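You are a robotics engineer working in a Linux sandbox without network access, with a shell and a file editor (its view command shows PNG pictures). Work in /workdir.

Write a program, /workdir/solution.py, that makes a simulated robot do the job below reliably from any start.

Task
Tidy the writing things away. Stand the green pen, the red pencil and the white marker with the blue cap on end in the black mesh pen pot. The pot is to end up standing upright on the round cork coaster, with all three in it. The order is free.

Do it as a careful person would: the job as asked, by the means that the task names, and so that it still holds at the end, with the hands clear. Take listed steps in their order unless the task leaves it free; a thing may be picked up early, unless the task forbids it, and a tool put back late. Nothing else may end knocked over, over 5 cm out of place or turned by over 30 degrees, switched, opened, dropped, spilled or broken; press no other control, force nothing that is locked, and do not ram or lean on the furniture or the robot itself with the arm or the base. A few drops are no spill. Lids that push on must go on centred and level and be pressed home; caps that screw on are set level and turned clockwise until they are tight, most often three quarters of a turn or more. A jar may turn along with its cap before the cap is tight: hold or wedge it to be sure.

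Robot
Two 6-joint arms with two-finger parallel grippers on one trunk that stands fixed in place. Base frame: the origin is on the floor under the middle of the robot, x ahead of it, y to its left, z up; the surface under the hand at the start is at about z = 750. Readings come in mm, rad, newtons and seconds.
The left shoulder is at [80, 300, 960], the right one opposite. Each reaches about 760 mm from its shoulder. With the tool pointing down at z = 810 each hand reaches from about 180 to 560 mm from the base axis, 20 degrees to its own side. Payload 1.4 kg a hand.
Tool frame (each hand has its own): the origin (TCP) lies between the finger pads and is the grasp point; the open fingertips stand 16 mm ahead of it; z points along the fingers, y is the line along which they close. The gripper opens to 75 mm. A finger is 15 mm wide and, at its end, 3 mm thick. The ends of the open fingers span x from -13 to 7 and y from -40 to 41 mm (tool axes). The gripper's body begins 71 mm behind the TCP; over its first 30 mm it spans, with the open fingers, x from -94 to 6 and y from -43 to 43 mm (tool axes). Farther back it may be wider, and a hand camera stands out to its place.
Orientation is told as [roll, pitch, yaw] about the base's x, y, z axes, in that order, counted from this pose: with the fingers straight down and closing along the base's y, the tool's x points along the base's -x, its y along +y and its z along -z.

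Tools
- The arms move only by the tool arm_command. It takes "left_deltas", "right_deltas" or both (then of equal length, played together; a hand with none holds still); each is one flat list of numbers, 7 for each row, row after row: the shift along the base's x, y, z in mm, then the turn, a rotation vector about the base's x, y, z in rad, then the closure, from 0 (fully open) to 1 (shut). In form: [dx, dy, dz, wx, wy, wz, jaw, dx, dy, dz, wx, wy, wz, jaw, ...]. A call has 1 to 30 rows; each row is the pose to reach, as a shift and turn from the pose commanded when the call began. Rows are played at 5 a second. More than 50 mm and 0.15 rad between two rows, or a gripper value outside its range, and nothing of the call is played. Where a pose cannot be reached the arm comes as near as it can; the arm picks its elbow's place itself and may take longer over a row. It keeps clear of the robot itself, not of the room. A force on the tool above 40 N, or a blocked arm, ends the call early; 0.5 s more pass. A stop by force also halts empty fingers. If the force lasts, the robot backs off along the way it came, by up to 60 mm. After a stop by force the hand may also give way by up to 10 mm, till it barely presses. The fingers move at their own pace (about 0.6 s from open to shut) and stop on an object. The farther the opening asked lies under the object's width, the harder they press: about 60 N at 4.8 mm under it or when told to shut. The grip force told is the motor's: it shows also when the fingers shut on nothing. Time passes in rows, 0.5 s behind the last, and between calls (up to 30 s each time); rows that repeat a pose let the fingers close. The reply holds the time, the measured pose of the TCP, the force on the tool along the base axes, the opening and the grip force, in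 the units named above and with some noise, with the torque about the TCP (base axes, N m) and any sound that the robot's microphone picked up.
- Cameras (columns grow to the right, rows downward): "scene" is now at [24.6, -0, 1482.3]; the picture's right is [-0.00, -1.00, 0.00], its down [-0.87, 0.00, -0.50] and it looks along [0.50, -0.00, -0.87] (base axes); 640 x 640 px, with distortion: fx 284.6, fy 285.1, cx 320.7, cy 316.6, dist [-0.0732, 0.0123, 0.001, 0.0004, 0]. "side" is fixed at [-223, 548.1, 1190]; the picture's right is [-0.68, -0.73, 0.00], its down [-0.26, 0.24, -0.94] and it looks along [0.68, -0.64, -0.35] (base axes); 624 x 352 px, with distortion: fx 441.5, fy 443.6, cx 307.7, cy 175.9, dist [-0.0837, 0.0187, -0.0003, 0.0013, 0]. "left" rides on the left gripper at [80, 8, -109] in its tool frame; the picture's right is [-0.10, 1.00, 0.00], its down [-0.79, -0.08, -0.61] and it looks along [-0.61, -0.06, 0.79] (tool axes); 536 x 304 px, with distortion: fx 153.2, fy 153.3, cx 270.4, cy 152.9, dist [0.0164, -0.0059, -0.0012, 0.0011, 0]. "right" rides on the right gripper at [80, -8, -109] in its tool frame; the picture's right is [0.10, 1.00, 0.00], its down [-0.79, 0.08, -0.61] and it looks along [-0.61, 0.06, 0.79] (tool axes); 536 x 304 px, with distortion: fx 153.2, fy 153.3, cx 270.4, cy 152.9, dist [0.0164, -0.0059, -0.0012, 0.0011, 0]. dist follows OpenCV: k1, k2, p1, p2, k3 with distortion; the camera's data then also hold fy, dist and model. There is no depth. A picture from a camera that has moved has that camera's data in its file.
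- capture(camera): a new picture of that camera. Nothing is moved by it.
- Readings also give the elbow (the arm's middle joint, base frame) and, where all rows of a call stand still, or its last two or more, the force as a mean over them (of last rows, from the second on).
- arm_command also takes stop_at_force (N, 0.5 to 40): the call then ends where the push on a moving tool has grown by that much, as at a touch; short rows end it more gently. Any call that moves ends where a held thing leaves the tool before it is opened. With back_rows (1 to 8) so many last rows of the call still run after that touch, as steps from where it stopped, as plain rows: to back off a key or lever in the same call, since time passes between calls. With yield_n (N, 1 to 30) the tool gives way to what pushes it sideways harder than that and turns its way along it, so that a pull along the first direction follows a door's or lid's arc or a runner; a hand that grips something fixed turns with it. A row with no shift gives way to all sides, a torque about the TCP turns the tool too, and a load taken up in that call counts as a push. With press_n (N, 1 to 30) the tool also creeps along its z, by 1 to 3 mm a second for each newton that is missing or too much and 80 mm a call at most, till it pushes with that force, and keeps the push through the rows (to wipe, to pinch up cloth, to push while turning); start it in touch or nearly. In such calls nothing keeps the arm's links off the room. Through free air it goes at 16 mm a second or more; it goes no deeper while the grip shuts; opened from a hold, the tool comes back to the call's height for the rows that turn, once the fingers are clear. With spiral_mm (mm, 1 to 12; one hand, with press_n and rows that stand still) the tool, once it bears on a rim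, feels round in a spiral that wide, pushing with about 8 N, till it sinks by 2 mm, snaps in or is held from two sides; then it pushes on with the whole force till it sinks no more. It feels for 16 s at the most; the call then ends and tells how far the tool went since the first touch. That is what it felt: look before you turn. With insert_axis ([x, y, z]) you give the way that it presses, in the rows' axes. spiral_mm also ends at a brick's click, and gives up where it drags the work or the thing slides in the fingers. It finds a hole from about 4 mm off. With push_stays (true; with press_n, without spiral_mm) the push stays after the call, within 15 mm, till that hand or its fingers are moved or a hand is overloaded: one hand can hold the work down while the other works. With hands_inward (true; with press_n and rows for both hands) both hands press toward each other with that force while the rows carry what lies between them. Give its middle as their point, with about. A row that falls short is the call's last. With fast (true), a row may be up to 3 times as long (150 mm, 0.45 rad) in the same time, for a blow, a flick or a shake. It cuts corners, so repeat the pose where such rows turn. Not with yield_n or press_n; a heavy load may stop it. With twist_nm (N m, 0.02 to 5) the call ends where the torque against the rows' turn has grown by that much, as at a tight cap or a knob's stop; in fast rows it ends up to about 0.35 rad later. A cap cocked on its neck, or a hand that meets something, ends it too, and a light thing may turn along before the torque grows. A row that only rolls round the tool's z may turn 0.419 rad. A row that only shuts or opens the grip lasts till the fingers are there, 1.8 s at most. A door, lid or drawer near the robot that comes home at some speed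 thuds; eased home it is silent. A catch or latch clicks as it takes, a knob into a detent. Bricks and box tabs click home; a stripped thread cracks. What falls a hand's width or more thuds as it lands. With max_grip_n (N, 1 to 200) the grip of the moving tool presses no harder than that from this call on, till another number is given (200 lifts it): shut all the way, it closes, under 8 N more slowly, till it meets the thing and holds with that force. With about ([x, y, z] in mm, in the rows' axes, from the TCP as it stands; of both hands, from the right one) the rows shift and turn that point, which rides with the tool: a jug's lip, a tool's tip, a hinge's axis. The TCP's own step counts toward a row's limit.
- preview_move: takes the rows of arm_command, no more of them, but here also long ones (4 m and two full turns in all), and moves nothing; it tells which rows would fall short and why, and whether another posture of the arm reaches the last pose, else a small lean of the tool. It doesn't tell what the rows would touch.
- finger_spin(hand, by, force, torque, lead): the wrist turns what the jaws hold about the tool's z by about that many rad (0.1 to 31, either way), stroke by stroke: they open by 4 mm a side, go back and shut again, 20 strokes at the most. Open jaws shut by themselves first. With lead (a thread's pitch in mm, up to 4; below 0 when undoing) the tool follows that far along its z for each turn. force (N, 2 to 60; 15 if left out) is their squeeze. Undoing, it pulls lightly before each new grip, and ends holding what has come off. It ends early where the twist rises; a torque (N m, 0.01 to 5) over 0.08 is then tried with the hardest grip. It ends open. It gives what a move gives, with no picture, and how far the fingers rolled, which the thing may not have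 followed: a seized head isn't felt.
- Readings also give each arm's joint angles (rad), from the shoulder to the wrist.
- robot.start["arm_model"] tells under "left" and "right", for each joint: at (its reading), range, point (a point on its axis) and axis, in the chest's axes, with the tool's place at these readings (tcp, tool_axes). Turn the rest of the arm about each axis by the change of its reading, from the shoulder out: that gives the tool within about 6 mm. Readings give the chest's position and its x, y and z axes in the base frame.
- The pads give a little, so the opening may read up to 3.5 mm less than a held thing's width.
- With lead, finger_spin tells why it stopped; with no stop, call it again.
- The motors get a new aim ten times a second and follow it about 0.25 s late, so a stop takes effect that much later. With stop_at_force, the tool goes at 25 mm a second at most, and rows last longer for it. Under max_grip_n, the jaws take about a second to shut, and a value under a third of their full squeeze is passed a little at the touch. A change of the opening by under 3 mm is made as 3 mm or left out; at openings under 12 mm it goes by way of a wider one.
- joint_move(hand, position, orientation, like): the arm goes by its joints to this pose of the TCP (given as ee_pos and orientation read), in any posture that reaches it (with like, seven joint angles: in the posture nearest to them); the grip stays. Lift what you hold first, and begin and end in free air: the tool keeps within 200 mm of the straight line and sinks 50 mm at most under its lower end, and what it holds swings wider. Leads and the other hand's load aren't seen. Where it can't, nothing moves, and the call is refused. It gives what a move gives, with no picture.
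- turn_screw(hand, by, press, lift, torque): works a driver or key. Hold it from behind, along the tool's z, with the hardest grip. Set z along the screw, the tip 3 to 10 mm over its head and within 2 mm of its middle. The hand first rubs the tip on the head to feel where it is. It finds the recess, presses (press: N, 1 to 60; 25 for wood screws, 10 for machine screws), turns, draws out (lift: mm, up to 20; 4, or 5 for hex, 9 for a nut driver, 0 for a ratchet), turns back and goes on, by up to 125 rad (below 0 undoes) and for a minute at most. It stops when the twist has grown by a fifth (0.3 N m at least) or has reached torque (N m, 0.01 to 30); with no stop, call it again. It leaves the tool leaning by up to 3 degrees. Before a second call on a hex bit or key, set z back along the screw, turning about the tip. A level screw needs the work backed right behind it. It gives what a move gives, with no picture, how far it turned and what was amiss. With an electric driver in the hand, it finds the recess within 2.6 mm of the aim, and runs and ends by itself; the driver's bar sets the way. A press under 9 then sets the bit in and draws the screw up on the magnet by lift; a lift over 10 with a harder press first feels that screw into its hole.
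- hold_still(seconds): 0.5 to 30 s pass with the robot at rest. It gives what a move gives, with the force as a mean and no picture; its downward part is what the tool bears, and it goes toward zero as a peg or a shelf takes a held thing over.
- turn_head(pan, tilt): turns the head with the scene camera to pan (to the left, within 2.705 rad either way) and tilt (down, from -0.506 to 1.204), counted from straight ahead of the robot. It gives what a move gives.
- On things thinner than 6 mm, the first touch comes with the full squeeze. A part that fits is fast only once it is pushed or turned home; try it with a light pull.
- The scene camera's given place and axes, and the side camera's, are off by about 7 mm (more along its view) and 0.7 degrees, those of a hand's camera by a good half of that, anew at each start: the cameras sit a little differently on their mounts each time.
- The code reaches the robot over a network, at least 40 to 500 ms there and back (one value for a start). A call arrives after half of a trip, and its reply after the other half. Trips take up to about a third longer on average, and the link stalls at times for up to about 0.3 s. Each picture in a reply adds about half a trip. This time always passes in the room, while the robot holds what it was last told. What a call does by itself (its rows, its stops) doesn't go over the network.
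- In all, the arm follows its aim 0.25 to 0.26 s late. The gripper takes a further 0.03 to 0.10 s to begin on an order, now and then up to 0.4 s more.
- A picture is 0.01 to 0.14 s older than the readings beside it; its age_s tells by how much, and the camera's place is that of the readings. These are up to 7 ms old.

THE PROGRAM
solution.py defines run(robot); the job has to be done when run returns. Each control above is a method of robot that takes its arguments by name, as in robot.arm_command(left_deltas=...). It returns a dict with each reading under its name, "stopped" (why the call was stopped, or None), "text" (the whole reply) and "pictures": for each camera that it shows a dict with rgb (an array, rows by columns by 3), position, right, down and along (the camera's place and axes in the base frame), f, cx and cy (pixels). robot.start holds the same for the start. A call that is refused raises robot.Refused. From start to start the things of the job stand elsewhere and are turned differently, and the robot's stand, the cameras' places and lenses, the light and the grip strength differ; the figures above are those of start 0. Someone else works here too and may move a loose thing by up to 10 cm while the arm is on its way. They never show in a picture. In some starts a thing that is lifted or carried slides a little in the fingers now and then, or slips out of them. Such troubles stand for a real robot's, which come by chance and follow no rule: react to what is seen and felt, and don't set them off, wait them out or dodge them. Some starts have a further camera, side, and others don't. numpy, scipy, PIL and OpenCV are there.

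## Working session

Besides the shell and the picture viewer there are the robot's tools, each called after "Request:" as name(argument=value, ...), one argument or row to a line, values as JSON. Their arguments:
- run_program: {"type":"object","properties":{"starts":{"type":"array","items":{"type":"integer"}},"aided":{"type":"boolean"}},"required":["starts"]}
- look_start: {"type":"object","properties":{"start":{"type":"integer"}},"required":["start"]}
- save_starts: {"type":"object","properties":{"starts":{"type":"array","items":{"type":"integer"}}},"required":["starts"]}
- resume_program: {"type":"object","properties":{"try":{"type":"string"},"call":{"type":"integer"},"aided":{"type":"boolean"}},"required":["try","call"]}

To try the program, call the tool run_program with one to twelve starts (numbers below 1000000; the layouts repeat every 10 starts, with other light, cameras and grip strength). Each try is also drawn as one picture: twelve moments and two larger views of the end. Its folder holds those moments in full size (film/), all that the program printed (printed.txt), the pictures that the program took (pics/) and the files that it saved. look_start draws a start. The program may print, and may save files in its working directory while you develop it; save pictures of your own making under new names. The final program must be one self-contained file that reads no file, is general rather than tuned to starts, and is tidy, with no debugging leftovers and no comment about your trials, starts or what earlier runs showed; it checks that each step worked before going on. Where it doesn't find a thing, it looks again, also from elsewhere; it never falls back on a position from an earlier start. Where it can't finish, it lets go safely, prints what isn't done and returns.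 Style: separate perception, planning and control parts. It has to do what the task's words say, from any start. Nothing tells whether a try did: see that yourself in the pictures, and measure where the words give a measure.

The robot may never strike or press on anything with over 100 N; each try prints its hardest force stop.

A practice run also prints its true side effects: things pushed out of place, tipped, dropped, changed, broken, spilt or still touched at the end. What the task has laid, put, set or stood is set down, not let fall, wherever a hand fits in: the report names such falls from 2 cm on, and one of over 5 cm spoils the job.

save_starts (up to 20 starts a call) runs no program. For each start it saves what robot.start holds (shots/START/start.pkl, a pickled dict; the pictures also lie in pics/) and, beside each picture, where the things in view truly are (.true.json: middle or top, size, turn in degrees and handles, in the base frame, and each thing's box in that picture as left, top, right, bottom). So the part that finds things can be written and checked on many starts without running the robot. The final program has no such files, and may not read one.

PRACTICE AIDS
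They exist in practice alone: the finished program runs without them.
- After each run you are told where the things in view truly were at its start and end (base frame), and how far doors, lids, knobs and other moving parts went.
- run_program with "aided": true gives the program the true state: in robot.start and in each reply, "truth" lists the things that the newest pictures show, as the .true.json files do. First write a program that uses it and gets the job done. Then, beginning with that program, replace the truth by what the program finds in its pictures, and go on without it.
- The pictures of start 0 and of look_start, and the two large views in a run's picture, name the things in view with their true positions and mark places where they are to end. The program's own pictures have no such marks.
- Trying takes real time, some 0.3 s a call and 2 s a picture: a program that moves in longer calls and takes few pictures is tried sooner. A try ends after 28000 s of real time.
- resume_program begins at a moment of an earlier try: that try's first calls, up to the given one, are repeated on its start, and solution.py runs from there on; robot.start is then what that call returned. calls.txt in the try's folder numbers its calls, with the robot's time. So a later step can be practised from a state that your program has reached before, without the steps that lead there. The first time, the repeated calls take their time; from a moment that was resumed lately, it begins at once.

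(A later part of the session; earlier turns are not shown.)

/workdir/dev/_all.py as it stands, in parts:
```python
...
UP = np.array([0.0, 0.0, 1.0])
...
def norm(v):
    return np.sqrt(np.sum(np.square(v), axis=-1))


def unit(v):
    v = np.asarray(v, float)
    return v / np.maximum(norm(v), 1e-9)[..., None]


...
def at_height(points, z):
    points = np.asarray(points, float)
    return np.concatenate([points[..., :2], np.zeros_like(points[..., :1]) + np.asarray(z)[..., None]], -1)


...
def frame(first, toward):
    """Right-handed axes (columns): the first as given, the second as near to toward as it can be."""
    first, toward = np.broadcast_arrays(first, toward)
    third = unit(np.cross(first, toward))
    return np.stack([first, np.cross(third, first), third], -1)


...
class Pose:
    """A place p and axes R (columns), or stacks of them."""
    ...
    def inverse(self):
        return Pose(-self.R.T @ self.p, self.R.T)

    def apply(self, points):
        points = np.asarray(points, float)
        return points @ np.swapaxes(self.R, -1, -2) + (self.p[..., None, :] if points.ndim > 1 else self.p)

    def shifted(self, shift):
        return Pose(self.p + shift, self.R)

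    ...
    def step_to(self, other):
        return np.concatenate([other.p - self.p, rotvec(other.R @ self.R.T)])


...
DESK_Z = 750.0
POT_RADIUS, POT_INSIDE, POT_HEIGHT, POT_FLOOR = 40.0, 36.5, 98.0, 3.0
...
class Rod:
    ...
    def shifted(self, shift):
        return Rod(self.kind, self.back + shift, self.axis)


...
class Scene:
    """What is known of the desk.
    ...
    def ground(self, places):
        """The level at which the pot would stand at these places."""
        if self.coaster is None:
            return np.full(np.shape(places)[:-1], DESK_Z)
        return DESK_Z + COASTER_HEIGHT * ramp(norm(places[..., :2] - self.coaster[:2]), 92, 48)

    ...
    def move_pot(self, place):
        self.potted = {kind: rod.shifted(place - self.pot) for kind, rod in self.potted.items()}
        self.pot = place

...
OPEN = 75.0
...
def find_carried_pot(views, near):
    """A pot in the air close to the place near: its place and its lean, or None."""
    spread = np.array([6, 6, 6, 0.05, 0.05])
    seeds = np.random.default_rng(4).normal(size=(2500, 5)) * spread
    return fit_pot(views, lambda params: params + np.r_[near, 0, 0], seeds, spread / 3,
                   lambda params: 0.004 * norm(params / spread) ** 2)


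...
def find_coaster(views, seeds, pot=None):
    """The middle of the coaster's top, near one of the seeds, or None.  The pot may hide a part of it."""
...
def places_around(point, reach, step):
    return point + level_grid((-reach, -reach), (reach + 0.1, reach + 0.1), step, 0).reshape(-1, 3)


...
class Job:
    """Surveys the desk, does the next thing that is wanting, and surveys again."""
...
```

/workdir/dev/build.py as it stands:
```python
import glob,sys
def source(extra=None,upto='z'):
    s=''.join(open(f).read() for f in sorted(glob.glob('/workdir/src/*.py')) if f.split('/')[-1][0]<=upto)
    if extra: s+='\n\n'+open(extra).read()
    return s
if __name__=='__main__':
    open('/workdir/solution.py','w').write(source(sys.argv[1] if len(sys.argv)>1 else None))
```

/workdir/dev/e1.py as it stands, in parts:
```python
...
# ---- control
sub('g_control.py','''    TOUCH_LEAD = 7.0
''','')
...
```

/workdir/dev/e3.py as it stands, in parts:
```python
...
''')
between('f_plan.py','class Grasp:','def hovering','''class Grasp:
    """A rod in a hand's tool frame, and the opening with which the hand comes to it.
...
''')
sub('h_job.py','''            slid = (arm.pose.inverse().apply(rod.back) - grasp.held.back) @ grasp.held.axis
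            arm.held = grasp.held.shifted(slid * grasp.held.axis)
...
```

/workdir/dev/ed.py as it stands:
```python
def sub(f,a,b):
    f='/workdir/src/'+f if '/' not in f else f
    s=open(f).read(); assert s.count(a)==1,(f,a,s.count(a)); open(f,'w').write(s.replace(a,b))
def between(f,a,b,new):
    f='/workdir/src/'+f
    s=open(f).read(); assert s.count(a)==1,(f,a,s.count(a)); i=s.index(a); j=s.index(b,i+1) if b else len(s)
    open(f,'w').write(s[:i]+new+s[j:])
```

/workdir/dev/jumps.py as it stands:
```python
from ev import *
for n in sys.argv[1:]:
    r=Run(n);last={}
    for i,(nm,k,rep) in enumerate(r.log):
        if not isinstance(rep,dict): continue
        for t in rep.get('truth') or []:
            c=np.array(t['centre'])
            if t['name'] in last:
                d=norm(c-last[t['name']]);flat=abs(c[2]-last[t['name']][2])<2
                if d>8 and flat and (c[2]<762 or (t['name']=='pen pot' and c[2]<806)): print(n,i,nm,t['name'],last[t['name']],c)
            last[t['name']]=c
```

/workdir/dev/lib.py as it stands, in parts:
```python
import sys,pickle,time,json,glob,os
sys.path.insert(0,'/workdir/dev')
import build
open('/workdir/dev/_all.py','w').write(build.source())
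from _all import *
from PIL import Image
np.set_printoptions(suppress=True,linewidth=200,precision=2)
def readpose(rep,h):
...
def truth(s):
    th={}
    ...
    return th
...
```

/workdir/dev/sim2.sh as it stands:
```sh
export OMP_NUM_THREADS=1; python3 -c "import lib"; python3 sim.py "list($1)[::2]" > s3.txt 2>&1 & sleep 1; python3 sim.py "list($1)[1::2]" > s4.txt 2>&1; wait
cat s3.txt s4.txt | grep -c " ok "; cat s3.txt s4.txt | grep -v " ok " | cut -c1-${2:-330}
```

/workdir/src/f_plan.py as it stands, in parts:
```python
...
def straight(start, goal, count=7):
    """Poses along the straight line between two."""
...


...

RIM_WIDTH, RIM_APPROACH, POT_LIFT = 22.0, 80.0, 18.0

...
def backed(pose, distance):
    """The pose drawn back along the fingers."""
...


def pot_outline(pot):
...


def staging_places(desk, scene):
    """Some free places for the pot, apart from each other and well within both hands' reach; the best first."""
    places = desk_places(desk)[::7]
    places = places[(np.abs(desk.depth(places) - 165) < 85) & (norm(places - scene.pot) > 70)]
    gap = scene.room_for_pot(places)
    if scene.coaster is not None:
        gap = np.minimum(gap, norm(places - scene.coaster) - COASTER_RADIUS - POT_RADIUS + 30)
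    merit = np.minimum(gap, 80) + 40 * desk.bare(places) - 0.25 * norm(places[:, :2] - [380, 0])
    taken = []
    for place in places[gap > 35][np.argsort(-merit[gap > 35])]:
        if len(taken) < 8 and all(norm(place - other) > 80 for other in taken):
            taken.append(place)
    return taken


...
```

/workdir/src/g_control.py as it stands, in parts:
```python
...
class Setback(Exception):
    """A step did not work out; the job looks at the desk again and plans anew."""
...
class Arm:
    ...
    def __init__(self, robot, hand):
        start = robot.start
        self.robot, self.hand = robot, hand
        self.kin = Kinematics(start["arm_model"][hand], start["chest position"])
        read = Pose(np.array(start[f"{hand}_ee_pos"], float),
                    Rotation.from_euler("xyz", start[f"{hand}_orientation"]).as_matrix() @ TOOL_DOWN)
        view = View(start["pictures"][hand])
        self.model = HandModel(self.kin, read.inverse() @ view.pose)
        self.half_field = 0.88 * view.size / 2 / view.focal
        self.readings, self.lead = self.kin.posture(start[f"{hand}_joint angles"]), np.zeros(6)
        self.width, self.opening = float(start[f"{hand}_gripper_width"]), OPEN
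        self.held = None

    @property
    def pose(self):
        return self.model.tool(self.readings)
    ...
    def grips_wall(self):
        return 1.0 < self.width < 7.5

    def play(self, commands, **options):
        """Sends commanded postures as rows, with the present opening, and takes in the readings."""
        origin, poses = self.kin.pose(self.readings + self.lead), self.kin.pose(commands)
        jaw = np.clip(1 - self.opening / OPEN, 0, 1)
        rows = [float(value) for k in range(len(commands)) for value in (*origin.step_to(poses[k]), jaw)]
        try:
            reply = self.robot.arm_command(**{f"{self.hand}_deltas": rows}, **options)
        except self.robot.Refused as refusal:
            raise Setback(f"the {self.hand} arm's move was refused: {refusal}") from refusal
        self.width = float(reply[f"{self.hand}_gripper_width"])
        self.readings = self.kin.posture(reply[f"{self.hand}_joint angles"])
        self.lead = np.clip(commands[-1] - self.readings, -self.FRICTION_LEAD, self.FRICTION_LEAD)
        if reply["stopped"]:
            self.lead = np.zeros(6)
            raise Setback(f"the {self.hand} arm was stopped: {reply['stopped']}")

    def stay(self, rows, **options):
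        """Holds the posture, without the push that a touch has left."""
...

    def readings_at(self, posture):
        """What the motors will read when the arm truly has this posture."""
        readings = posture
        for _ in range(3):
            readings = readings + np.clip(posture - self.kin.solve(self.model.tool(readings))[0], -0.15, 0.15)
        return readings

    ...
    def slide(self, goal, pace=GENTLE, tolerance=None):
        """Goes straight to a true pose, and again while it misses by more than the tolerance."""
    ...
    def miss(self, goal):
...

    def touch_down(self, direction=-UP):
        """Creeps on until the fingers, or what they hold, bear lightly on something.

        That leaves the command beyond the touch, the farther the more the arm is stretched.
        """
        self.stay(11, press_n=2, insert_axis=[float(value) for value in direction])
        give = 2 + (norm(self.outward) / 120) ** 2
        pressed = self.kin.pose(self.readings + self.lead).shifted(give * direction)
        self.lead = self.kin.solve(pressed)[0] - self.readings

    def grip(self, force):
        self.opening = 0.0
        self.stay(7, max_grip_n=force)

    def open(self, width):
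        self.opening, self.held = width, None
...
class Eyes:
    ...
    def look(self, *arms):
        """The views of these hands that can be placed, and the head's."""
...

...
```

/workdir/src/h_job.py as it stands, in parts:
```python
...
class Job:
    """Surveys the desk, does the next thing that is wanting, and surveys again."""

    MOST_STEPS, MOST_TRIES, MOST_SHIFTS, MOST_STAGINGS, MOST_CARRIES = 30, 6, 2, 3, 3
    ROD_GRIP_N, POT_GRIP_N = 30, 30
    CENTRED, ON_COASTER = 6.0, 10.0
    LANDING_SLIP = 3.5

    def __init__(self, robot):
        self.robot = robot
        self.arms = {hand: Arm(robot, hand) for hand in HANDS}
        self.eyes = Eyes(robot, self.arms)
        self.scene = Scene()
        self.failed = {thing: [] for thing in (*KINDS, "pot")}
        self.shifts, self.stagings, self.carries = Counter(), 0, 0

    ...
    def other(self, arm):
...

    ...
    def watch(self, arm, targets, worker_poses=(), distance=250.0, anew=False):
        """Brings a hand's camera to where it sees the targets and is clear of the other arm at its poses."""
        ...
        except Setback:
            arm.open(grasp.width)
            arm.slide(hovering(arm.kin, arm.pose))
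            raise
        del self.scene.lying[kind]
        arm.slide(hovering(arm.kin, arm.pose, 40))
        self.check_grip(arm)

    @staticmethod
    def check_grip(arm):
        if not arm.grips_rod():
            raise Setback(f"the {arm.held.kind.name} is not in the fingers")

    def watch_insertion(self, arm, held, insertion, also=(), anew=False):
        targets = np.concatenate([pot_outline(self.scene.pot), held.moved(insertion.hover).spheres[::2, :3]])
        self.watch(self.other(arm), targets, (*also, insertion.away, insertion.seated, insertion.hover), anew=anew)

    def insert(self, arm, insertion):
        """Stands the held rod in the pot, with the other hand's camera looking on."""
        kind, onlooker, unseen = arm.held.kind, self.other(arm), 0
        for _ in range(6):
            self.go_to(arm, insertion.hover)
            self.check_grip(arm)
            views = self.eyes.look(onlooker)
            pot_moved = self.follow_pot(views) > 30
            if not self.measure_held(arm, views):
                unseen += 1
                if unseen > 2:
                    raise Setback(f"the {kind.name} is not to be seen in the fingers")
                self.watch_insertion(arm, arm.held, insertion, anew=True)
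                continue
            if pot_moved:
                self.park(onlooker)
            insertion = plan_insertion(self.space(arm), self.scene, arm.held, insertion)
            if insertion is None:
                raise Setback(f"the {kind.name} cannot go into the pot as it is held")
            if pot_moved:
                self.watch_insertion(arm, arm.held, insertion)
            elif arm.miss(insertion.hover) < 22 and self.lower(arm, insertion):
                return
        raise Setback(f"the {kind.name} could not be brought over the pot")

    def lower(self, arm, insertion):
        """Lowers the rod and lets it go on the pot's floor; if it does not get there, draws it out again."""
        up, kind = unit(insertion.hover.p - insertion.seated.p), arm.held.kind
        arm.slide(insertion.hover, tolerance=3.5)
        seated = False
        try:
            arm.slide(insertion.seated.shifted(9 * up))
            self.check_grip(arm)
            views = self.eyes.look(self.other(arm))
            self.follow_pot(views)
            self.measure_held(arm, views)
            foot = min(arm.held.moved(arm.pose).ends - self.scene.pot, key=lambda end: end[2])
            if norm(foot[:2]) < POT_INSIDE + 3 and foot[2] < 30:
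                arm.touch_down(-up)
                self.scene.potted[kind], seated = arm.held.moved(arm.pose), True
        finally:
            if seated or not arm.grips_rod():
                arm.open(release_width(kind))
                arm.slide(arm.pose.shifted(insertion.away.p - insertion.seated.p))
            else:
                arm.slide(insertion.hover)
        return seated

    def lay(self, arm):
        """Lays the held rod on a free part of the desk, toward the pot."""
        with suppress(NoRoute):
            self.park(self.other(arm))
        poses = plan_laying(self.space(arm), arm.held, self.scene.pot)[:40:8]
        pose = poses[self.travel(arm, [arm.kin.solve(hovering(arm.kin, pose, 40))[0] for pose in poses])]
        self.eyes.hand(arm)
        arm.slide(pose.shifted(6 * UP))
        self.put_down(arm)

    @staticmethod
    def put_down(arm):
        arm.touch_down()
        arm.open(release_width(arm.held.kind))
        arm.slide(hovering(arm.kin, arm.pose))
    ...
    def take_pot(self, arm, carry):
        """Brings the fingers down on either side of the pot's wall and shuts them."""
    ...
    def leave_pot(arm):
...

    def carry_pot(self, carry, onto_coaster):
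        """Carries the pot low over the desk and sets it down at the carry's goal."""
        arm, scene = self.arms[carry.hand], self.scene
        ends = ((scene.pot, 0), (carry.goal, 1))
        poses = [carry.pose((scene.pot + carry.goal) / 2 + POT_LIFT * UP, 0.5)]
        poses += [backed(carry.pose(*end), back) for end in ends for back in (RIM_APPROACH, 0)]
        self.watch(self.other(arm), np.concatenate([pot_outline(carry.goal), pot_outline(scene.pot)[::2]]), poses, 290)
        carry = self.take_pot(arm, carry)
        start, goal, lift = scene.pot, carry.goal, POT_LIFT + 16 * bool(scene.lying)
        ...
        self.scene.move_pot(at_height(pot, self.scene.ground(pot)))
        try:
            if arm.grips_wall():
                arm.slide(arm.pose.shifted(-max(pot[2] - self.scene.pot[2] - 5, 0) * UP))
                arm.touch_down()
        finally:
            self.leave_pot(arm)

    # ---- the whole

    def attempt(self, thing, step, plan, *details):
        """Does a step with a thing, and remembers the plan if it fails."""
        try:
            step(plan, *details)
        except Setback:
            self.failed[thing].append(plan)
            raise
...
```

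```bash
cd /workdir/dev; cat ed.py; cat rec.py; cat > z3.py <<'E'
from ed import *
sub('g_control.py','''        self.held = None

    @property
    def pose''','''        self.held, self.trail = None, None

    @property
    def pose''')
sub('g_control.py','''        origin, poses = self.kin.pose(self.readings + self.lead), self.kin.pose(commands)
        jaw = np.clip(1 - self.opening / OPEN, 0, 1)
        rows = [float(value) for k in range(len(commands)) for value in (*origin.step_to(poses[k]), jaw)]
''','''        self.trail = np.vstack([self.readings + self.lead, commands])
        poses, jaw = self.kin.pose(self.trail), np.clip(1 - self.opening / OPEN, 0, 1)
        rows = [float(value) for k in range(len(commands)) for value in (*poses[0].step_to(poses[k + 1]), jaw)]
''')
sub('g_control.py','''    def readings_at(self''','''    def retrace(self):
        """Undoes the last call, and with it the push that has built up if the hand was held back."""
        self.lead = self.trail[-1] - self.readings
        self.play(self.trail[-2::-1])

    def readings_at(self''')
sub('g_control.py','''    def touch_down(self, direction=-UP):''','''    def touch_down(self, direction=-UP, way=0.0):''')
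sub('g_control.py','''        """Creeps on until the fingers, or what they hold, bear lightly on something.
''','''        """Creeps on until the fingers, or what they hold, bear lightly on something, which may be some way off.
''')
sub('g_control.py','''self.stay(11, press_n=2''','''self.stay(11 + int(way / 3), press_n=2''')
sub('f_plan.py','22.0, 80.0, 18.0','22.0, 80.0, 21.0')
between('h_job.py','    def carry_pot(','    # ---- the whole','''    @staticmethod
    def haul(arm, goal, width):
        """Takes the pot to a tool pose in short legs; goes back if it drags, or slides and so changes the grip's width."""
        legs = straight(arm.pose, goal, int(arm.miss(goal) / 34) + 2)
        for k in range(1, len(legs.p)):
            arm.slide(legs[k])
            if arm.miss(legs[k]) > 13 or abs(arm.width - width) > 0.9:
                arm.retrace()
                raise Setback("the pot drags, or has slid in the fingers")

    def carry_pot(self, carry, onto_coaster):
        """Carries the pot low over the desk and sets it down at the carry's goal."""
        arm, scene = self.arms[carry.hand], self.scene
        ends = ((scene.pot, 0), (carry.goal, 1))
        poses = [carry.pose((scene.pot + carry.goal) / 2 + POT_LIFT * UP, 0.5)]
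        poses += [backed(carry.pose(*end), back) for end in ends for back in (RIM_APPROACH, 0)]
        self.watch(self.other(arm), np.concatenate([pot_outline(carry.goal), pot_outline(scene.pot)[::2]]), poses, 290)
        carry = self.take_pot(arm, carry)
        start, goal, lift = scene.pot, carry.goal, POT_LIFT + 14 * bool(scene.lying)
        underside, width = arm.pose.inverse().apply(start), arm.width
        try:
            self.haul(arm, arm.pose.shifted(lift * UP), width)
            for _ in range(9):
                views = self.eyes.look(arm, self.other(arm))
                found = find_carried_pot(views, arm.pose.apply(underside))
                if found is None or found[2] < scene.ground(found) + 2:
                    raise Setback("the pot does not hang in the fingers")
                pot, lean = found[:3], at_height(found[3:], 0)
                underside = arm.pose.inverse().apply(pot)
                if onto_coaster:
                    seen = find_coaster(views, places_around(goal, 130, 3), pot)
                    goal = scene.coaster = goal if seen is None else seen
                # A leaning pot rights itself under the fingers, and the hand slips outward as it presses.
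                aim = goal - 0.7 * POT_HEIGHT * lean - self.LANDING_SLIP * unit(arm.outward)
                to_go = norm((aim - pot)[:2])
                if to_go < 2.5:
                    break
                left = 105 if to_go > 140 else 0
                aim = at_height(aim + left * unit(pot - aim), DESK_Z + lift + POT_RADIUS * norm(lean))
                R = carry.pose(aim, 1 - left / max(norm(goal - start), 105)).R
                tool = Pose(aim - R @ underside, R)
                if pot[2] < aim[2] - 7:
                    self.haul(arm, arm.pose.shifted((aim[2] - pot[2]) * UP), width)
                for _ in range(3):
                    self.haul(arm, tool, width)
                    if to_go > 20 or arm.miss(tool) < 2:
                        break
            pot = arm.pose.apply(underside)
            arm.slide(arm.pose.shifted(-max(pot[2] - scene.ground(pot) - 5, 0) * UP))
        finally:
            self.set_down(arm, arm.pose.apply(underside))
        self.shifts.clear()
        self.carries += onto_coaster

    def set_down(self, arm, pot):
        """Lets the pot, which hangs about at this place, sink straight down, and leaves it."""
        self.scene.move_pot(at_height(pot, self.scene.ground(pot)))
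        try:
            if arm.width > 1.0:
                arm.touch_down(way=np.clip(pot[2] - self.scene.pot[2] - 8, 0, 45))
        finally:
            self.leave_pot(arm)

''')
E
python3 z3.py; sed -n '/def haul/,/the whole/p' ../src/h_job.py | head -20; cat land.py
```

```text
def sub(f,a,b):
    f='/workdir/src/'+f if '/' not in f else f
    s=open(f).read(); assert s.count(a)==1,(f,a,s.count(a)); open(f,'w').write(s.replace(a,b))
def between(f,a,b,new):
    f='/workdir/src/'+f
    s=open(f).read(); assert s.count(a)==1,(f,a,s.count(a)); i=s.index(a); j=s.index(b,i+1) if b else len(s)
    open(f,'w').write(s[:i]+new+s[j:])
import pickle, time, traceback, sys, copy
_run = run
EV = []
class Recorder:
    def __init__(s, robot):
        s.robot, s.start, s.Refused, s.log, s.clock = robot, robot.start, robot.Refused, [("start", {}, robot.start)], 0
    def __getattr__(s, name):
        def call(**k):
            try:
                r = getattr(s.robot, name)(**k)
            except s.Refused as e:
                s.log.append((name, k, str(e))); raise
            s.log.append((name, k, dict(r))); s.clock = r.get("clock", s.clock)
            return r
        return call
def plain(x):
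    if isinstance(x, View):
        return ("View", x.call, x.camera, x.pose.p, x.pose.R, cv2.imencode(".png", x.free_depth.astype(np.uint16))[1])
    if isinstance(x, Kind): return ("Kind", x.name)
    if isinstance(x, Arm): return ("Arm", x.hand, plain(x.pose), x.width, plain(x.held))
    if hasattr(x, "__dataclass_fields__"): return ("Data", type(x).__name__, {k: plain(getattr(x, k)) for k in x.__dataclass_fields__})
    if isinstance(x, (list, tuple)): return [plain(v) for v in x]
    if isinstance(x, dict): return ("Dict", [(plain(k), plain(v)) for k, v in x.items()])
    if isinstance(x, np.ndarray): return x if x.size < 4000 else x[::len(x) // 500]
    if isinstance(x, (int, float, str, bool, np.number, np.bool_)) or x is None: return x
    return None
def noted(f, n, say=False):
    def g(*a, **k):
        at, t0 = len(REC.log), time.process_time()
        if say:
            print(f"[{at} t={REC.clock:.0f}] {n}", *[getattr(x, "hand", "") + " " + getattr(getattr(getattr(x, "held", None), "kind", None), "name", "") for x in a[1:2]])
        e = dict(name=n, at=at, args=plain(a), kw=plain(k), scene=plain(JOB[0].scene) if JOB else None); EV.append(e)
        r = f(*a, **k)
        e.update(result=plain(r), end=len(REC.log), after=plain(a[:1]) if isinstance(a[0], Arm) else None, cpu=time.process_time() - t0)
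        return r
    return g
JOB = []
for n in ["pot_rod", "shift_rod", "carry_pot", "lay"]:
    setattr(Job, n, noted(getattr(Job, n), n, True))
for c, ns in ((Arm, ["slide", "touch_down", "grip", "open", "follow"]), (Eyes, ["hand", "head"]), (DeskMap, ["locate"]), (Space, ["route"])):
    for n in ns: setattr(c, n, noted(getattr(c, n), n))
for n in [n for n in list(globals()) if n.startswith(("find_", "plan_")) or n in ("read_scene", "head_correction")]:
    globals()[n] = noted(globals()[n], n)
_picture, _init = Eyes.picture, Job.__init__
def picture(self, camera):
    v = _picture(self, camera); v.call, v.camera = len(REC.log) - 1, camera
    return v
def init(self, robot):
    _init(self, robot); JOB[:] = [self]
Eyes.picture, Job.__init__ = picture, init
def run(robot):
    global REC
    REC = Recorder(robot)
    try:
        _run(REC)
    except Exception:
        traceback.print_exc(limit=-4, file=sys.stdout)
    finally:
        print("calls", len(REC.log), "clock", REC.clock, "cpu", round(time.process_time()))
        if not getattr(robot, "__dict__", {}).get("offline"):
            pickle.dump(REC.log, open("log.pkl", "wb"))
        models = {h: (a.model.postures, plain(a.model.fixes), a.model.mount_shifts) for h, a in JOB[0].arms.items()}
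        pickle.dump((EV, models, JOB[0].eyes.head_step), open("events.pkl", "wb"))
    def haul(arm, goal, width):
        """Takes the pot to a tool pose in short legs; goes back if it drags, or slides and so changes the grip's width."""
        legs = straight(arm.pose, goal, int(arm.miss(goal) / 34) + 2)
        for k in range(1, len(legs.p)):
            arm.slide(legs[k])
            if arm.miss(legs[k]) > 13 or abs(arm.width - width) > 0.9:
                arm.retrace()
                raise Setback("the pot drags, or has slid in the fingers")

    def carry_pot(self, carry, onto_coaster):
        """Carries the pot low over the desk and sets it down at the carry's goal."""
        arm, scene = self.arms[carry.hand], self.scene
        ends = ((scene.pot, 0), (carry.goal, 1))
        poses = [carry.pose((scene.pot + carry.goal) / 2 + POT_LIFT * UP, 0.5)]
        poses += [backed(carry.pose(*end), back) for end in ends for back in (RIM_APPROACH, 0)]
        self.watch(self.other(arm), np.concatenate([pot_outline(carry.goal), pot_outline(scene.pot)[::2]]), poses, 290)
        carry = self.take_pot(arm, carry)
        start, goal, lift = scene.pot, carry.goal, POT_LIFT + 14 * bool(scene.lying)
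        underside, width = arm.pose.inverse().apply(start), arm.width
        try:
from ev import *
rows=[]
for n in sys.argv[1:]:
    r=Run(n);ev=r.ev
    for i,e in enumerate(ev):
        if e['name']!='carry_pot': continue
        sub=[x for x in ev[i+1:] if x['at']<e.get('end',1e9)]
        fc=[x for x in sub if x['name']=='find_carried_pot'][-1];found=fc['result']
        sl=[x for x in sub if x['name']=='slide' and x['at']>=fc['at']][0];a0=r.un(sl['args'])[0]['pose']
        td=[x for x in sub if x['name']=='touch_down'][-1];a1=r.un(td['after'])[0]['pose']
        co=[x for x in sub if x['name']=='find_coaster'][-1]['result']
        rs=[x for x in ev[i+1:] if x['name']=='read_scene'][0];sc=r.un(rs['result'])
        pred=a1.apply(a0.inverse().apply(found[:3]))
        th=r.truth(rs['at'],5);true=np.array(th['pen pot']['centre'])-th['coaster']['centre']
        out=unit(at_height(a1.p-pred,0))[:2]
        rows.append([*(sc.pot-sc.coaster-(pred-co))[:2],*(98*found[3:]),*(true[:2]-(pred-co)[:2])])
        print(n,'lean',98*found[3:],'lean·out',round(98*found[3:]@out,1),'aim err',(found[:3]-co)[:2],'setdown drift',(pred-found[:3])[:2],'| seen',(sc.pot-sc.coaster)[:2],'true',true[:2])
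R=np.array(rows);L=R[:,2:4].ravel()
for Y in (R[:,:2].ravel(),R[:,4:].ravel()):
    k=L@Y/(L@L);print(k,Y.std(),(Y-k*L).std())
```

```bash
cd /workdir/dev; cat > z3.py <<'E'
from ed import *
between('h_job.py','    @staticmethod\n    def haul(','    # ---- the whole','''    @staticmethod
    def haul(arm, goal):
        """Takes the pot to a tool pose in short legs, and goes back at once if it drags or slides."""
        legs = straight(arm.pose, goal, int(arm.miss(goal) / 34) + 2)
        for k in range(1, len(legs.p)):
            arm.slide(legs[k])
            if arm.miss(legs[k]) > 14 or not arm.grip_unchanged():
                arm.retrace()
                raise Setback("the pot drags, or has slid in the fingers")

    def measure_hanging(self, arm, views):
        """Finds how the pot hangs in the fingers now; tells its place and lean."""
        found = find_carried_pot(views, arm.pose.apply(self.underside))
        if found is None or found[2] < self.scene.ground(found) + 2 or not arm.grip_unchanged():
            raise Setback("the pot does not hang firmly in the fingers")
        self.underside = arm.pose.inverse().apply(found[:3])
        return found[:3], at_height(found[3:], 0)

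    def bring_pot(self, arm, carry, onto_coaster):
        """Lifts the pot and brings it low over the desk to just above the goal, looking as it goes."""
        scene, goal = self.scene, carry.goal
        lift = POT_LIFT + 14 * bool(scene.lying)
        arm.slide(arm.pose.shifted(lift * UP), tolerance=6.0)
        for _ in range(9):
            views = self.eyes.look(arm, self.other(arm))
            pot, lean = self.measure_hanging(arm, views)
            if onto_coaster:
                seen = find_coaster(views, places_around(goal, 130, 3), pot)
                goal = scene.coaster = goal if seen is None else seen
            aim = at_height(landing_aim(goal, lean, arm.outward), DESK_Z + lift + POT_RADIUS * norm(lean))
            to_go = norm((aim - pot)[:2])
            if to_go < 2.5:
                break
            if to_go > 20 and pot[2] < aim[2] - 7:
                self.haul(arm, arm.pose.shifted((aim - pot)[2] * UP))
            left = 105 * (to_go > 140)
            R = carry.pose(aim, 1 - left / max(norm(goal - scene.pot), 105)).R
            tool = Pose(aim + left * unit(at_height(pot - aim, 0)) - R @ self.underside, R)
            self.haul(arm, tool)
            if to_go < 20 and arm.miss(tool) > 2:
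                arm.slide(tool, tolerance=2.0)
        pot = arm.pose.apply(self.underside)
        arm.slide(arm.pose.shifted(-max(pot[2] - scene.ground(pot) - 5, 0) * UP))

    def set_down(self, arm):
        """Lets the pot sink straight down until it stands, and leaves it."""
        pot = arm.pose.apply(self.underside)
        self.scene.move_pot(at_height(pot, self.scene.ground(pot)))
        try:
            if arm.width > 1.0:
                arm.touch_down(way=np.clip(pot[2] - self.scene.pot[2] - 8, 0, 45))
        finally:
            self.leave_pot(arm)

    def carry_pot(self, carry, onto_coaster):
        """Carries the pot to the carry's goal, with the other hand's camera looking on."""
        arm, start, goal = self.arms[carry.hand], self.scene.pot, carry.goal
        poses = [carry.pose((start + goal) / 2 + POT_LIFT * UP, 0.5)]
        poses += [backed(carry.pose(*end), back) for end in ((start, 0), (goal, 1)) for back in (RIM_APPROACH, 0)]
        self.watch(self.other(arm), np.concatenate([pot_outline(goal), pot_outline(start)[::2]]), poses, 290)
        carry = self.take_pot(arm, carry)
        self.underside = arm.pose.inverse().apply(self.scene.pot)
        try:
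            self.bring_pot(arm, carry, onto_coaster)
        finally:
            self.set_down(arm)
        self.shifts.clear()
        self.carries += onto_coaster

''')
sub('h_job.py','''    LANDING_SLIP = 3.5
''','')
sub('h_job.py','''        self.scene = Scene()
''','''        self.scene = Scene()
        self.underside = None
''')
sub('h_job.py','''    """Surveys the desk, does the next thing that is wanting, and surveys again."""''','''    """Surveys the desk, does the next thing that is wanting, and surveys again.

    While the pot is carried, underside is its place in the carrying hand's tool frame.
    """''')
sub('f_plan.py','''def staging_places(''','''def landing_aim(goal, lean, outward):
    """Where the hanging pot has to be to end at goal: it rights itself, and the hand slips outward as it presses."""
    return goal - 0.7 * POT_HEIGHT * lean - 3.5 * unit(outward)


def staging_places(''')
sub('g_control.py','''        self.held, self.trail = None, None
''','''        self.held = self.trail = self.gripped_width = None
''')
sub('g_control.py','''        return 1.0 < self.width < 7.5
''','''        return 1.0 < self.width < 8.0

    def grip_unchanged(self):
        return abs(self.width - self.gripped_width) < 0.9
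''')
sub('g_control.py','''        self.stay(7, max_grip_n=force)
''','''        self.stay(7, max_grip_n=force)
        self.gripped_width = self.width
''')
E
python3 z3.py; cd ..; python3 dev/build.py dev/rec.py; cd dev; python3 land.py 15_26 15_27 15_29 15_30 15_31 15_32 15_33 15_34 15_35; python3 tr.py 15_33 90 200 | cut -c1-260 | tail -22; head -3 ../runs/015_start28/calls.txt; sed -n 100,135p ../runs/015_start28/calls.txt | cut -c1-100
```

```text
15_26 lean [-5.2   0.07] lean·out 5.2 aim err [-0.88 -1.09] setdown drift [2.05 0.21] | seen [-1.37 -3.36] true [-3. -3.]
15_27 lean [ 5.76 -2.92] lean·out 6.5 aim err [-7.76 -0.24] setdown drift [1.74 0.27] | seen [-3.52 -1.94] true [-5. -1.]
15_29 lean [-3.78  0.51] lean·out 3.8 aim err [-1.73 -0.82] setdown drift [ 1.65 -0.26] | seen [-2.7  -1.96] true [-4. -2.]
15_30 lean [-0.82  0.33] lean·out 0.7 aim err [-2.42  2.71] setdown drift [ 6.31 -8.03] | seen [ 0.77 -3.82] true [ 2. -3.]
15_31 lean [-4.31  0.69] lean·out 4.4 aim err [0.38 2.72] setdown drift [ 1.38 -0.7 ] | seen [-0.49  0.39] true [0. 2.]
15_32 lean [-3.86  3.16] lean·out 4.9 aim err [ 1.32 -2.26] setdown drift [2.28 0.3 ] | seen [ 5.14 -1.1 ] true [ 5. -1.]
15_33 lean [-7.41 -1.69] lean·out 7.6 aim err [3.53 2.91] setdown drift [ 3.42 -1.17] | seen [1.87 2.73] true [2. 3.]
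15_34 lean [ 0.61 -3.97] lean·out 3.4 aim err [-1.6   2.17] setdown drift [1.04 0.62] | seen [0.21 1.12] true [1. 4.]
15_35 lean [-8.66  1.09] lean·out 8.7 aim err [ 4.28 -2.81] setdown drift [2.32 3.15] | seen [ 3.82 -1.95] true [ 5. -1.]
0.416730256196892 1.9933505192898582 1.5648632756553995
0.3435786670102268 2.0900795821867466 1.7635664855059865
133 l2 pot[-7 5 0] potted:marker[-8 4 -1](123) potted:pen[-7 14 -5](42) potted:pencil[-7 5 -0](273) slide miss[-0.4 0.4 -2.2][-0.1 -0.1 0.0] w=22.1 f=[-2 2 -0] 
134 l6 slide miss[-0.2 -1.8 1.4][-0.2 -0.0 -0.3] w=22.1 f=[-2 3 1] 
135 l7 grip w=4.9 f=[-2 2 1]  <pencil [424 -67 831] y-52 t62> <pen pot [426 -46 802] y-134 t4> <pen [433 -45 816] y41 t67> <marker pen [426 -23 823] y50 t87>
136 l4 slide miss[-0.0 0.4 -0.5][0.1 0.5 0.4] w=4.9 f=[-1 0 -4]  <pencil [420 -63 837] y-52 t60> <pen pot [421 -41 808] y-134 t3> <pen [430 -43 822] y33 t71> <marker pen [429 -24 829] y15 t96>
137 l3 follow w=4.9 f=[1 -1 -3]  <pencil [423 -67 847] y-51 t61> <pen pot [424 -46 818] y-133 t3> <pen [433 -47 832] y36 t69> <marker pen [432 -28 839] y21 t94>
139 fix 0.87 [-0.3 -0.1 -2.7][0.1 0.2 -0.2] 
140 fix 0.86 [-0.5 0.2 0.0][0.0 -0.0 -0.2] 
141 l9 carried_pot[-4 5 0] coaster: NONE slide miss[1.7 -0.4 1.9][0.1 -0.8 0.1] w=4.9 f=[4 -3 -2]  <pencil [467 -11 850] y-45 t62> <pen pot [466 10 821] y-125 t5> <pen [474 10 836] y46 t69> <marker pen [470 29 842] y31 t93>
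143 fix 0.89 [-1.4 -2.0 -0.4][0.1 0.0 -0.1] 
144 fix 0.90 [-0.0 -0.3 0.2][0.1 0.1 -0.0] 
145 l13 carried_pot[-5 5 1] coaster[-10 6 0] slide miss[0.3 0.5 4.4][0.1 -0.3 0.6] w=4.9 f=[-9 3 -2]  <pencil [535 80 855] y-29 t62> <pen pot [529 100 825] y-111 t4> <pen [537 102 839] y61 t69> <marker pen [528 119 846] y47 t93>
147 fix 0.86 [-2.0 -1.0 1.3][-0.0 -0.2 -0.1] 
148 fix 0.90 [-0.2 0.5 1.0][-0.1 0.0 -0.1] 
149 l3 carried_pot[-7 6 1] coaster[-10 6 0] slide miss[-0.2 0.1 1.1][-0.1 -0.2 0.3] w=4.8 f=[-1 0 2]  <pencil [536 80 839] y-29 t62> <pen pot [529 100 810] y-110 t4> <pen [537 102 824] y61 t69> <marker pen [528 119 831] y47 t93>
150 l11 touch_down w=4.8 f=[1 -0 3]  <pencil [538 79 837] y-29 t63> <pen pot [532 99 808] y-110 t5> <pen [540 101 822] y62 t68> <marker pen [531 118 829] y50 t92>
151 l4 open w=15.8 f=[0 -1 -2]  <pencil [541 83 834] y-22 t57> <pen pot [531 100 805] y-111 t0> <pen [539 103 819] y57 t69> <marker pen [532 120 826] y41 t95>
152 l10 slide miss[2.4 -0.3 6.0][0.1 -0.1 0.3] w=15.8 f=[-1 0 -4]  <pencil [539 83 834] y-23 t57> <marker pen [530 120 826] y40 t96>
153 l24 follow w=15.8 f=[3 1 3] 
154 l4 open w=75.0 f=[2 -1 1] 
155 r16 follow w=75.0 f=[2 1 1] 
157 coaster[-8 6 0] 
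158 fix 0.94 [-0.4 -0.0 0.2][0.1 -0.1 -0.1] 
1 1.1 s turn_head
2 1.2 s capture
3 1.6 s capture
100 210.9 s capture
101 211.2 s capture
102 211.9 s capture
103 215.6 s arm_command
104 217.4 s arm_command
105 220.1 s arm_command
106 221.4 s arm_command
107 222.7 s arm_command
108 222.7 s capture
109 223.4 s capture
110 224.1 s capture
111 226.6 s arm_command
112 226.6 s capture
113 227.0 s capture
114 227.6 s capture
115 231.7 s arm_command
116 231.8 s capture
117 232.2 s capture
118 232.7 s capture
119 235.8 s arm_command
120 235.8 s capture
121 236.3 s capture
122 236.9 s capture
123 238.5 s arm_command
124 241.5 s arm_command
125 242.9 s arm_command
126 245.5 s arm_command
127 248.7 s arm_command
128 253.1 s arm_command
129 254.9 s arm_command
130 255.0 s capture
131 255.4 s capture
132 256.1 s capture
133 265.1 s arm_command
134 265.2 s capture
135 265.6 s capture
```

```bash
cd /workdir/dev; python3 tr.py 15_33 0 200 | grep -n "<coaster" | cut -c1-400; python3 jumps.py 15_33; sh sim2.sh "range(1000,1004)" 2>&1 | tail
```

```text
1:0  <pencil [572 -168 754] y-80 t0> <pen pot [430 -10 799] y-120 t0> <pen [359 126 755] y103 t0> <marker pen [444 219 759] y-60 t0> <coaster [522 95 753] y150 t0>
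31:38 l7 grip w=18.4 f=[-1 0 1]  <marker pen [490 190 761] y-55 t162> <coaster [528 97 753] y149 t0>
15_33 57 arm_command pen [359. 126. 755.] [423. 159. 754.]
15_33 77 arm_command pen pot [430. -10. 799.] [421. -39. 799.]
0
1000 (-150, 50, 0) FAIL ['Traceback (most recent call last):\n  File "/workdir/dev/_all.py", line 2176, in bring_pot\n    pot, lean = self.measure_hanging(arm, views)\n                ~~~~~~~~~~~~~~~~~~~~^^^^^^^^^^^^\n  File "/workdir/dev/_all.py", line 2164, in measure_hanging\n    if found is None or found[2] < self.scene.grou
1002 (-100, 100, 0) FAIL ['Traceback (most recent call last):\n  File "/workdir/dev/_all.py", line 2176, in bring_pot\n    pot, lean = self.measure_hanging(arm, views)\n                ~~~~~~~~~~~~~~~~~~~~^^^^^^^^^^^^\n  File "/workdir/dev/_all.py", line 2164, in measure_hanging\n    if found is None or found[2] < self.scene.gro
1001 (0, -200, 45) FAIL ['Traceback (most recent call last):\n  File "/workdir/dev/_all.py", line 2176, in bring_pot\n    pot, lean = self.measure_hanging(arm, views)\n                ~~~~~~~~~~~~~~~~~~~~^^^^^^^^^^^^\n  File "/workdir/dev/_all.py", line 2164, in measure_hanging\n    if found is None or found[2] < self.scene.grou
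1003 (-100, 50, 0) FAIL ['Traceback (most recent call last):\n  File "/workdir/dev/_all.py", line 2176, in bring_pot\n    pot, lean = self.measure_hanging(arm, views)\n                ~~~~~~~~~~~~~~~~~~~~^^^^^^^^^^^^\n  File "/workdir/dev/_all.py", line 2164, in measure_hanging\n    if found is None or found[2] < self.scene.grou
```

```bash
cd /workdir/dev; cat sim2.sh; cat sim.py 2>/dev/null | head -120; python3 tr.py 15_33 18 45 | cut -c1-300
```

```text
export OMP_NUM_THREADS=1; python3 -c "import lib"; python3 sim.py "list($1)[::2]" > s3.txt 2>&1 & sleep 1; python3 sim.py "list($1)[1::2]" > s4.txt 2>&1; wait
cat s3.txt s4.txt | grep -c " ok "; cat s3.txt s4.txt | grep -v " ok " | cut -c1-${2:-330}
"""Kinematic stand-in for the robot: checks the job's logic and planning on random layouts."""
from lib import *
import _all as A, traceback, io, contextlib
ST=start(0)
STANDS=[(0,0,0),(0,0,0),(-50,0,0),(-150,50,0),(-100,50,0),(-100,50,0),(0,50,0),(50,350,-45),(-150,0,0),(-100,100,0),(-50,-50,0),(0,300,-45),(0,250,-30),(0,-200,45),(50,400,-45)]
class Desk(DeskMap):
    def __init__(s,T):
        s.eye=np.array([25,0,1482.]);s.points=level_grid(s.LOW,s.HIGH,s.STEP,DESK_Z);c=T.inverse().apply(s.points.reshape(-1,3)).reshape(s.points.shape)
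        x,y=c[...,0],c[...,1]
        s.mask=((x>252)&(x<630)&~((x>545)&(y>-185)&(y<300))&~((x>285)&(x<475)&(y>-470)&(y<-290))).astype(np.float32)
        s.edge_point=T.apply(np.array([250.,0,0]));s.inward=T.R[:,0]
def furniture(T):
    mic=np.linspace([660,375,1011],[720,385,900],8);mon=np.linspace([569,-455,0],[850,-130,0],20)[:,None]+np.arange(790,1160,20)[:,None]*UP
    kb=level_grid((655,315),(760,620),15,775);mouse=np.array([[670,159,765],[700,159,765.]])
    return carried(T,np.concatenate([spheres(mic,30),spheres(mon,8),spheres(kb,8),spheres(mouse,28),spheres(np.array([[555,-621,800.],[380,-818,780]]),50)]))
class World:
    def __init__(w,seed):
        r=w.r=np.random.default_rng(seed);w.stand=STANDS[r.integers(len(STANDS))];x,y,a=w.stand
        w.T=Pose(np.array([x,y,0.]),turn([0,0,np.radians(a)])).inverse();w.furn=furniture(w.T)
        while True:
            P=lambda x0,x1,y0,y1,z:w.T.apply(np.array([r.uniform(x0,x1),r.uniform(y0,y1),z]))
            w.pot=P(295,500,0,150,750);w.coaster=P(420,495,-170,70,756);w.lying={};w.potted={}
            for k,b in((MARKER,(370,500,100,385)),(PEN,(270,440,150,360)),(PENCIL,(290,410,-230,-50))):
                ax=heading(r.uniform(-np.pi,np.pi));w.lying[k]=Rod(k,P(*b,750+k.radius)-ax*k.length/2,ax)
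            if w.valid(12) and max(norm(v[:2]) for v in[w.pot,w.coaster]+[q.middle for q in w.lying.values()])<665: break
        w.hold={};w.notes=[];w.slips=r.choice(3,p=[.4,.4,.2]);w.moves=int(r.random()<.5);w.minc={}
    def valid(w,gap):
        if norm((w.pot-w.coaster)[:2])<90+gap: return False
        for k,q in w.lying.items():
            if q.distance(w.pot)<40+k.radius+gap or q.distance(w.coaster)<50+k.radius+gap or w.T.inverse().apply(q.middle)[0]<265: return False
            if any(o is not q and q.distance(o.spheres[:,:3]).min()<18+gap for o in w.lying.values()): return False
        return True
    def move(w,arm):
        name=[MARKER,PEN,PENCIL,'pot','coaster'][w.r.integers(5)]
        if w.potted and name in('pot','coaster') or w.hold: return
        for _ in range(50):
            d=heading(w.r.uniform(0,6.3))*w.r.uniform(50,100);old=w.pot,w.coaster,dict(w.lying)
            if name=='pot': w.pot=w.pot+d
            elif name=='coaster': w.coaster=w.coaster+d
            elif name in w.lying:
                q=w.lying[name];ax=turn(UP*w.r.normal(0,.3))@q.axis;w.lying[name]=Rod(name,q.middle+d-ax*name.length/2,ax)
            c=w.T.inverse().apply(np.array([w.pot,w.coaster]+[q.middle for q in w.lying.values()]))
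            if w.valid(5) and c[:2,0].min()>295 and c[:,0].max()<560: w.moves-=1;w.notes.append('moved '+getattr(name,'name',name));return
            w.pot,w.coaster,w.lying=old
    def drop(w,rod,spread):
        k=rod.kind
        for i in range(400):
            ax=heading(bearing(rod.axis)+w.r.normal(0,spread/60+i*.002));m=at_height(rod.middle+w.r.normal(0,spread+i*.1,3),750+k.radius);q=Rod(k,m-ax*k.length/2,ax)
            if q.distance(w.pot)>40+k.radius and all(q.distance(o.spheres[:,:3]).min()>k.radius+o.kind.radius for o in w.lying.values()) and 262<w.T.inverse().apply(m)[0]: break
        w.lying[k]=q
    def settle(w,rod):
        k=rod.kind;e=rod.ends;low=int(e[1,2]<e[0,2]);f=at_height(e[low],w.pot[2]+4);d=unit(at_height(e[1-low]-e[low],0));R=36.5-k.radius
        f=w.pot+4*UP+unit(at_height(f-w.pot,0)-12*d)*min(R,norm((f-w.pot)[:2])+8);m=w.pot+unit(d+.02*at_height(w.pot-f,0))*R+98*UP;u=unit(m-f)
        w.potted[k]=Rod(k,f+u*k.length,-u) if low else Rod(k,f,u)
    def note(w,name,v):
        w.minc[name]=min(w.minc.get(name,99),v)
def install(w):
    Arm.FRICTION_LEAD=np.zeros(6)
    def play(s,commands,**o):
        q=subdivided(np.vstack([s.readings,commands]),2)
        if (np.minimum(q-s.kin.limits[0]+s.kin.RESERVE,s.kin.limits[1]+s.kin.RESERVE-q)<0).any(): w.note('limit',-1)
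        if s.opening>0: s.width=s.opening
        h=w.hold.get(s.hand)
        if len(commands)>8 and w.moves and w.r.random()<.15: w.move(s)
        if isinstance(h,Rod) and len(commands)>12 and w.slips and w.r.random()<.35:
            w.slips-=1;q=q[:int(len(q)*w.r.uniform(.2,.8))+1];s.readings=q[-1];w.drop(h.moved(s.pose),25);del w.hold[s.hand];s.width=0.;w.notes.append('slip '+h.kind.name);raise Setback('slip')
        pose=s.kin.pose(q);balls=s.kin.balls(q)
        def gap(ob): return min(np.min(hand_distance((ob[:,:3]-pose.p[:,None])@pose.R,s.width)-ob[:,3]),np.min(cdist(balls.reshape(-1,3),ob[:,:3])-ob[:,3])-38)
        w.note('furniture',gap(w.furn));w.note('arm',gap(w.job.other(s).spheres))
        if not isinstance(h,np.ndarray) and len(commands)>10 and not w.notes: w.note('pot',gap(pot_spheres(w.pot)))
        s.readings=commands[-1]
        if isinstance(h,np.ndarray):
            new=s.pose.apply(h);w.potted={k:r.shifted(new-w.pot) for k,r in w.potted.items()};w.pot=new
    def grip(s,f):
        s.opening=0.;s.width=0.;t=s.pose.apply(np.array([0,0,10.]))
        for k,r in list(w.lying.items()):
            if segment_distance(t,*r.ends)<14: w.hold[s.hand]=r.moved(s.pose.inverse());s.width=2*k.radius;del w.lying[k];return
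        if abs(norm((s.pose.p-w.pot)[:2])-39)<8: w.hold[s.hand]=s.pose.inverse().apply(w.pot);s.width=5.
    def open_(s,width):
        s.opening=s.width=width;s.held=None;h=w.hold.pop(s.hand,None)
        if isinstance(h,Rod):
            r=h.moved(s.pose)
            if abs(r.axis[2])>.7 and r.distance(w.pot)<36: w.settle(r)
            else: w.note('fall',-r.ends[:,2].min()+770);w.drop(r,1)
        elif h is not None:
            w.pot=at_height(w.pot,Scene(coaster=w.coaster).ground(w.pot))
    Arm.play,Arm.grip,Arm.open,Arm.touch_down=play,grip,open_,lambda s,d=0:None
    def face(s): s.desk=Desk(w.T)
    Eyes.face_desk=face;Eyes.survey=lambda s,c=None:[];Eyes.look=lambda s,*a:[];Eyes.hand=lambda s,a:None
    S=lambda r:r and Sighting(r,100,0,0)
    A.read_scene=lambda v,d,l:Scene(w.pot,w.coaster,{k:w.lying[k] for k in KINDS if k in w.lying},dict(w.potted))
    A.find_pot=lambda *a:w.pot;A.find_coaster=lambda *a:w.coaster;A.find_carried_pot=lambda *a:np.r_[w.pot,0,0]
    A.find_lying=lambda v,k,*a:S(w.lying.get(k));A.find_potted=lambda v,k,*a:S(w.potted.get(k))
    A.find_held=lambda v,t,h,p:S([x for x in w.hold.values()][0].moved(t))
    Job.LANDING_SLIP=0
W=[None]
for n in('pot_rod','shift_rod','carry_pot'):
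    def wrap(f,n):
        def g(s,p,*a):
            W[0].notes2.append(n[0]+p.hand[0].upper()+(p.held.kind.name[-1] if n!='carry_pot' else 'c' if a[0] else 's'));return f(s,p,*a)
        return g
    setattr(Job,n,wrap(getattr(Job,n),n))
_look=A.plan_lookout
def look(*a):
    r=_look(*a)
    if not len(r): W[0].notes2.append('NOLOOK')
    return r
A.plan_lookout=look
class Robot: start=ST
def one(seed):
    w=W[0]=World(seed);w.notes2=[];install(w);w.job=Job(Robot);t=time.time();out=io.StringIO()
    with contextlib.redirect_stdout(out):
        try: res=w.job.tidy()
        except Exception: res=[traceback.format_exc(limit=-3)]
    msgs=[l[14:] for l in out.getvalue().split('\n') if l and 'slip' not in l and 'not where it' not in l]
    rch=lambda p:[round(norm(p[:2]-[80,y])) for y in(300,-300)]
    if res: res+=[('pot',w.pot[:2].round(),rch(w.pot)),('co',w.coaster[:2].round(),rch(w.coaster))]+[(k.name,r.middle[:2].round(),rch(r.middle),'rad %.2f'%abs(r.axis@unit(at_height(r.middle-[80,300*np.sign(r.middle[1]),0],0))),'depth %.0f'%w.job.eyes.desk.depth(r.middle),'pot %.0f'%r.distance(w.pot)) for k,r in w.lying.items()];res=str(res).replace('array','')
    w.notes2=w.notes2[:12];msgs=msgs[:3]
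    print(seed,w.stand,'FAIL '+str(res) if res else 'ok',' '.join(w.notes2),w.notes,msgs or '',{k:round(v) for k,v in w.minc.items() if v<4} or '',round(time.time()-t),flush=True)
    return w
18 l7 grip w=19.4 f=[0 -0 0] 
19 l6 slide miss[0.9 -1.1 1.1][0.0 -0.1 0.2] w=19.4 f=[-4 2 -2]  <marker pen [441 220 799] y-60 t0>
20 l15 follow w=0.0 f=[1 -0 -1] stopped in row 11 (left hand): the held thing left the tool; the commanded pose is now the measured one <marker pen [493 192 761] y-54 t159>
21 l4 open w=32.0 f=[0 0 -1] 
22 l16 follow w=32.0 f=[3 -0 2] 
23 l4 open w=74.6 f=[1 -1 0] 
24 r14 follow w=75.0 f=[4 -1 2] 
26 coaster[-9 3 0] 
27 fix 0.90 [-0.9 0.3 0.0][0.1 -0.1 -0.1] 
28 r12 fix 0.79 [-0.5 0.3 -1.0][0.1 -0.1 0.0] coaster[-10 4 0] pot[-7 4 0] coaster[-10 4 0] pot[-7 4 0] lying:marker[-12 6 -2](108) lying:pen[-11 3 0](176) lying:pencil[-7 8 0](177) pot_rod follow w=75.0 f=[-7 0 0] 
29 l22 follow w=41.8 f=[-9 3 2] 
31 fix 0.88 [-0.7 -1.5 0.1][0.2 0.1 -0.3] 
32 l6 lying:marker[-12 3 -2](95) slide miss[-1.2 -0.5 0.7][-0.3 -0.2 -0.1] w=41.8 f=[-6 2 1] 
34 l4 fix 0.86 [-0.9 2.0 0.4][0.2 0.0 -0.0] lying:marker[-12 2 -2](66) slide miss[-0.4 -0.9 5.2][-0.0 0.6 0.1] w=41.8 f=[-8 3 6] 
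35 l2 follow w=41.8 f=[1 -1 6] 
36 l2 follow w=41.8 f=[4 -0 10] 
37 l11 touch_down w=41.8 f=[2 0 8] 
38 l7 grip w=18.4 f=[-1 0 1]  <marker pen [490 190 761] y-55 t162> <coaster [528 97 753] y149 t0>
39 l6 slide miss[3.7 -1.1 -0.8][0.0 -0.6 -0.2] w=18.4 f=[7 -1 -2]  <marker pen [478 195 799] y-56 t162>
40 l26 follow w=18.4 f=[3 -2 -1]  <marker pen [469 -12 925] y-19 t102>
42 fix 0.84 [-1.1 -0.9 -1.8][-0.4 0.1 -0.0] 
43 l4 pot[-8 7 0] held:marker[-9 5 -2](29) slide miss[-0.5 0.8 0.4][-0.2 -0.3 0.6] w=18.4 f=[0 -2 -4]  <marker pen [467 -12 939] y-8 t104>
44 l14 slide miss[-0.1 -1.3 1.9][0.1 -0.2 -0.1] w=18.4 f=[0 -1 4]  <marker pen [440 -7 832] y-10 t104>
```

```bash
cd /workdir/dev; python3 - <<'E'
from ed import *
f='/workdir/dev/sim.py'
sub(f,"s.width=5.\n","s.width=s.gripped_width=5.\n")
sub(f,"lambda s,d=0:None","lambda s,d=0,way=0:None")
sub(f,"    Job.LANDING_SLIP=0\n","    A.landing_aim=lambda g,l,o:g\n")
E
sh sim2.sh "range(1000,1008)" 2>&1 | tail; cd ..; python3 dev/build.py dev/rec.py
```

```text
8
```

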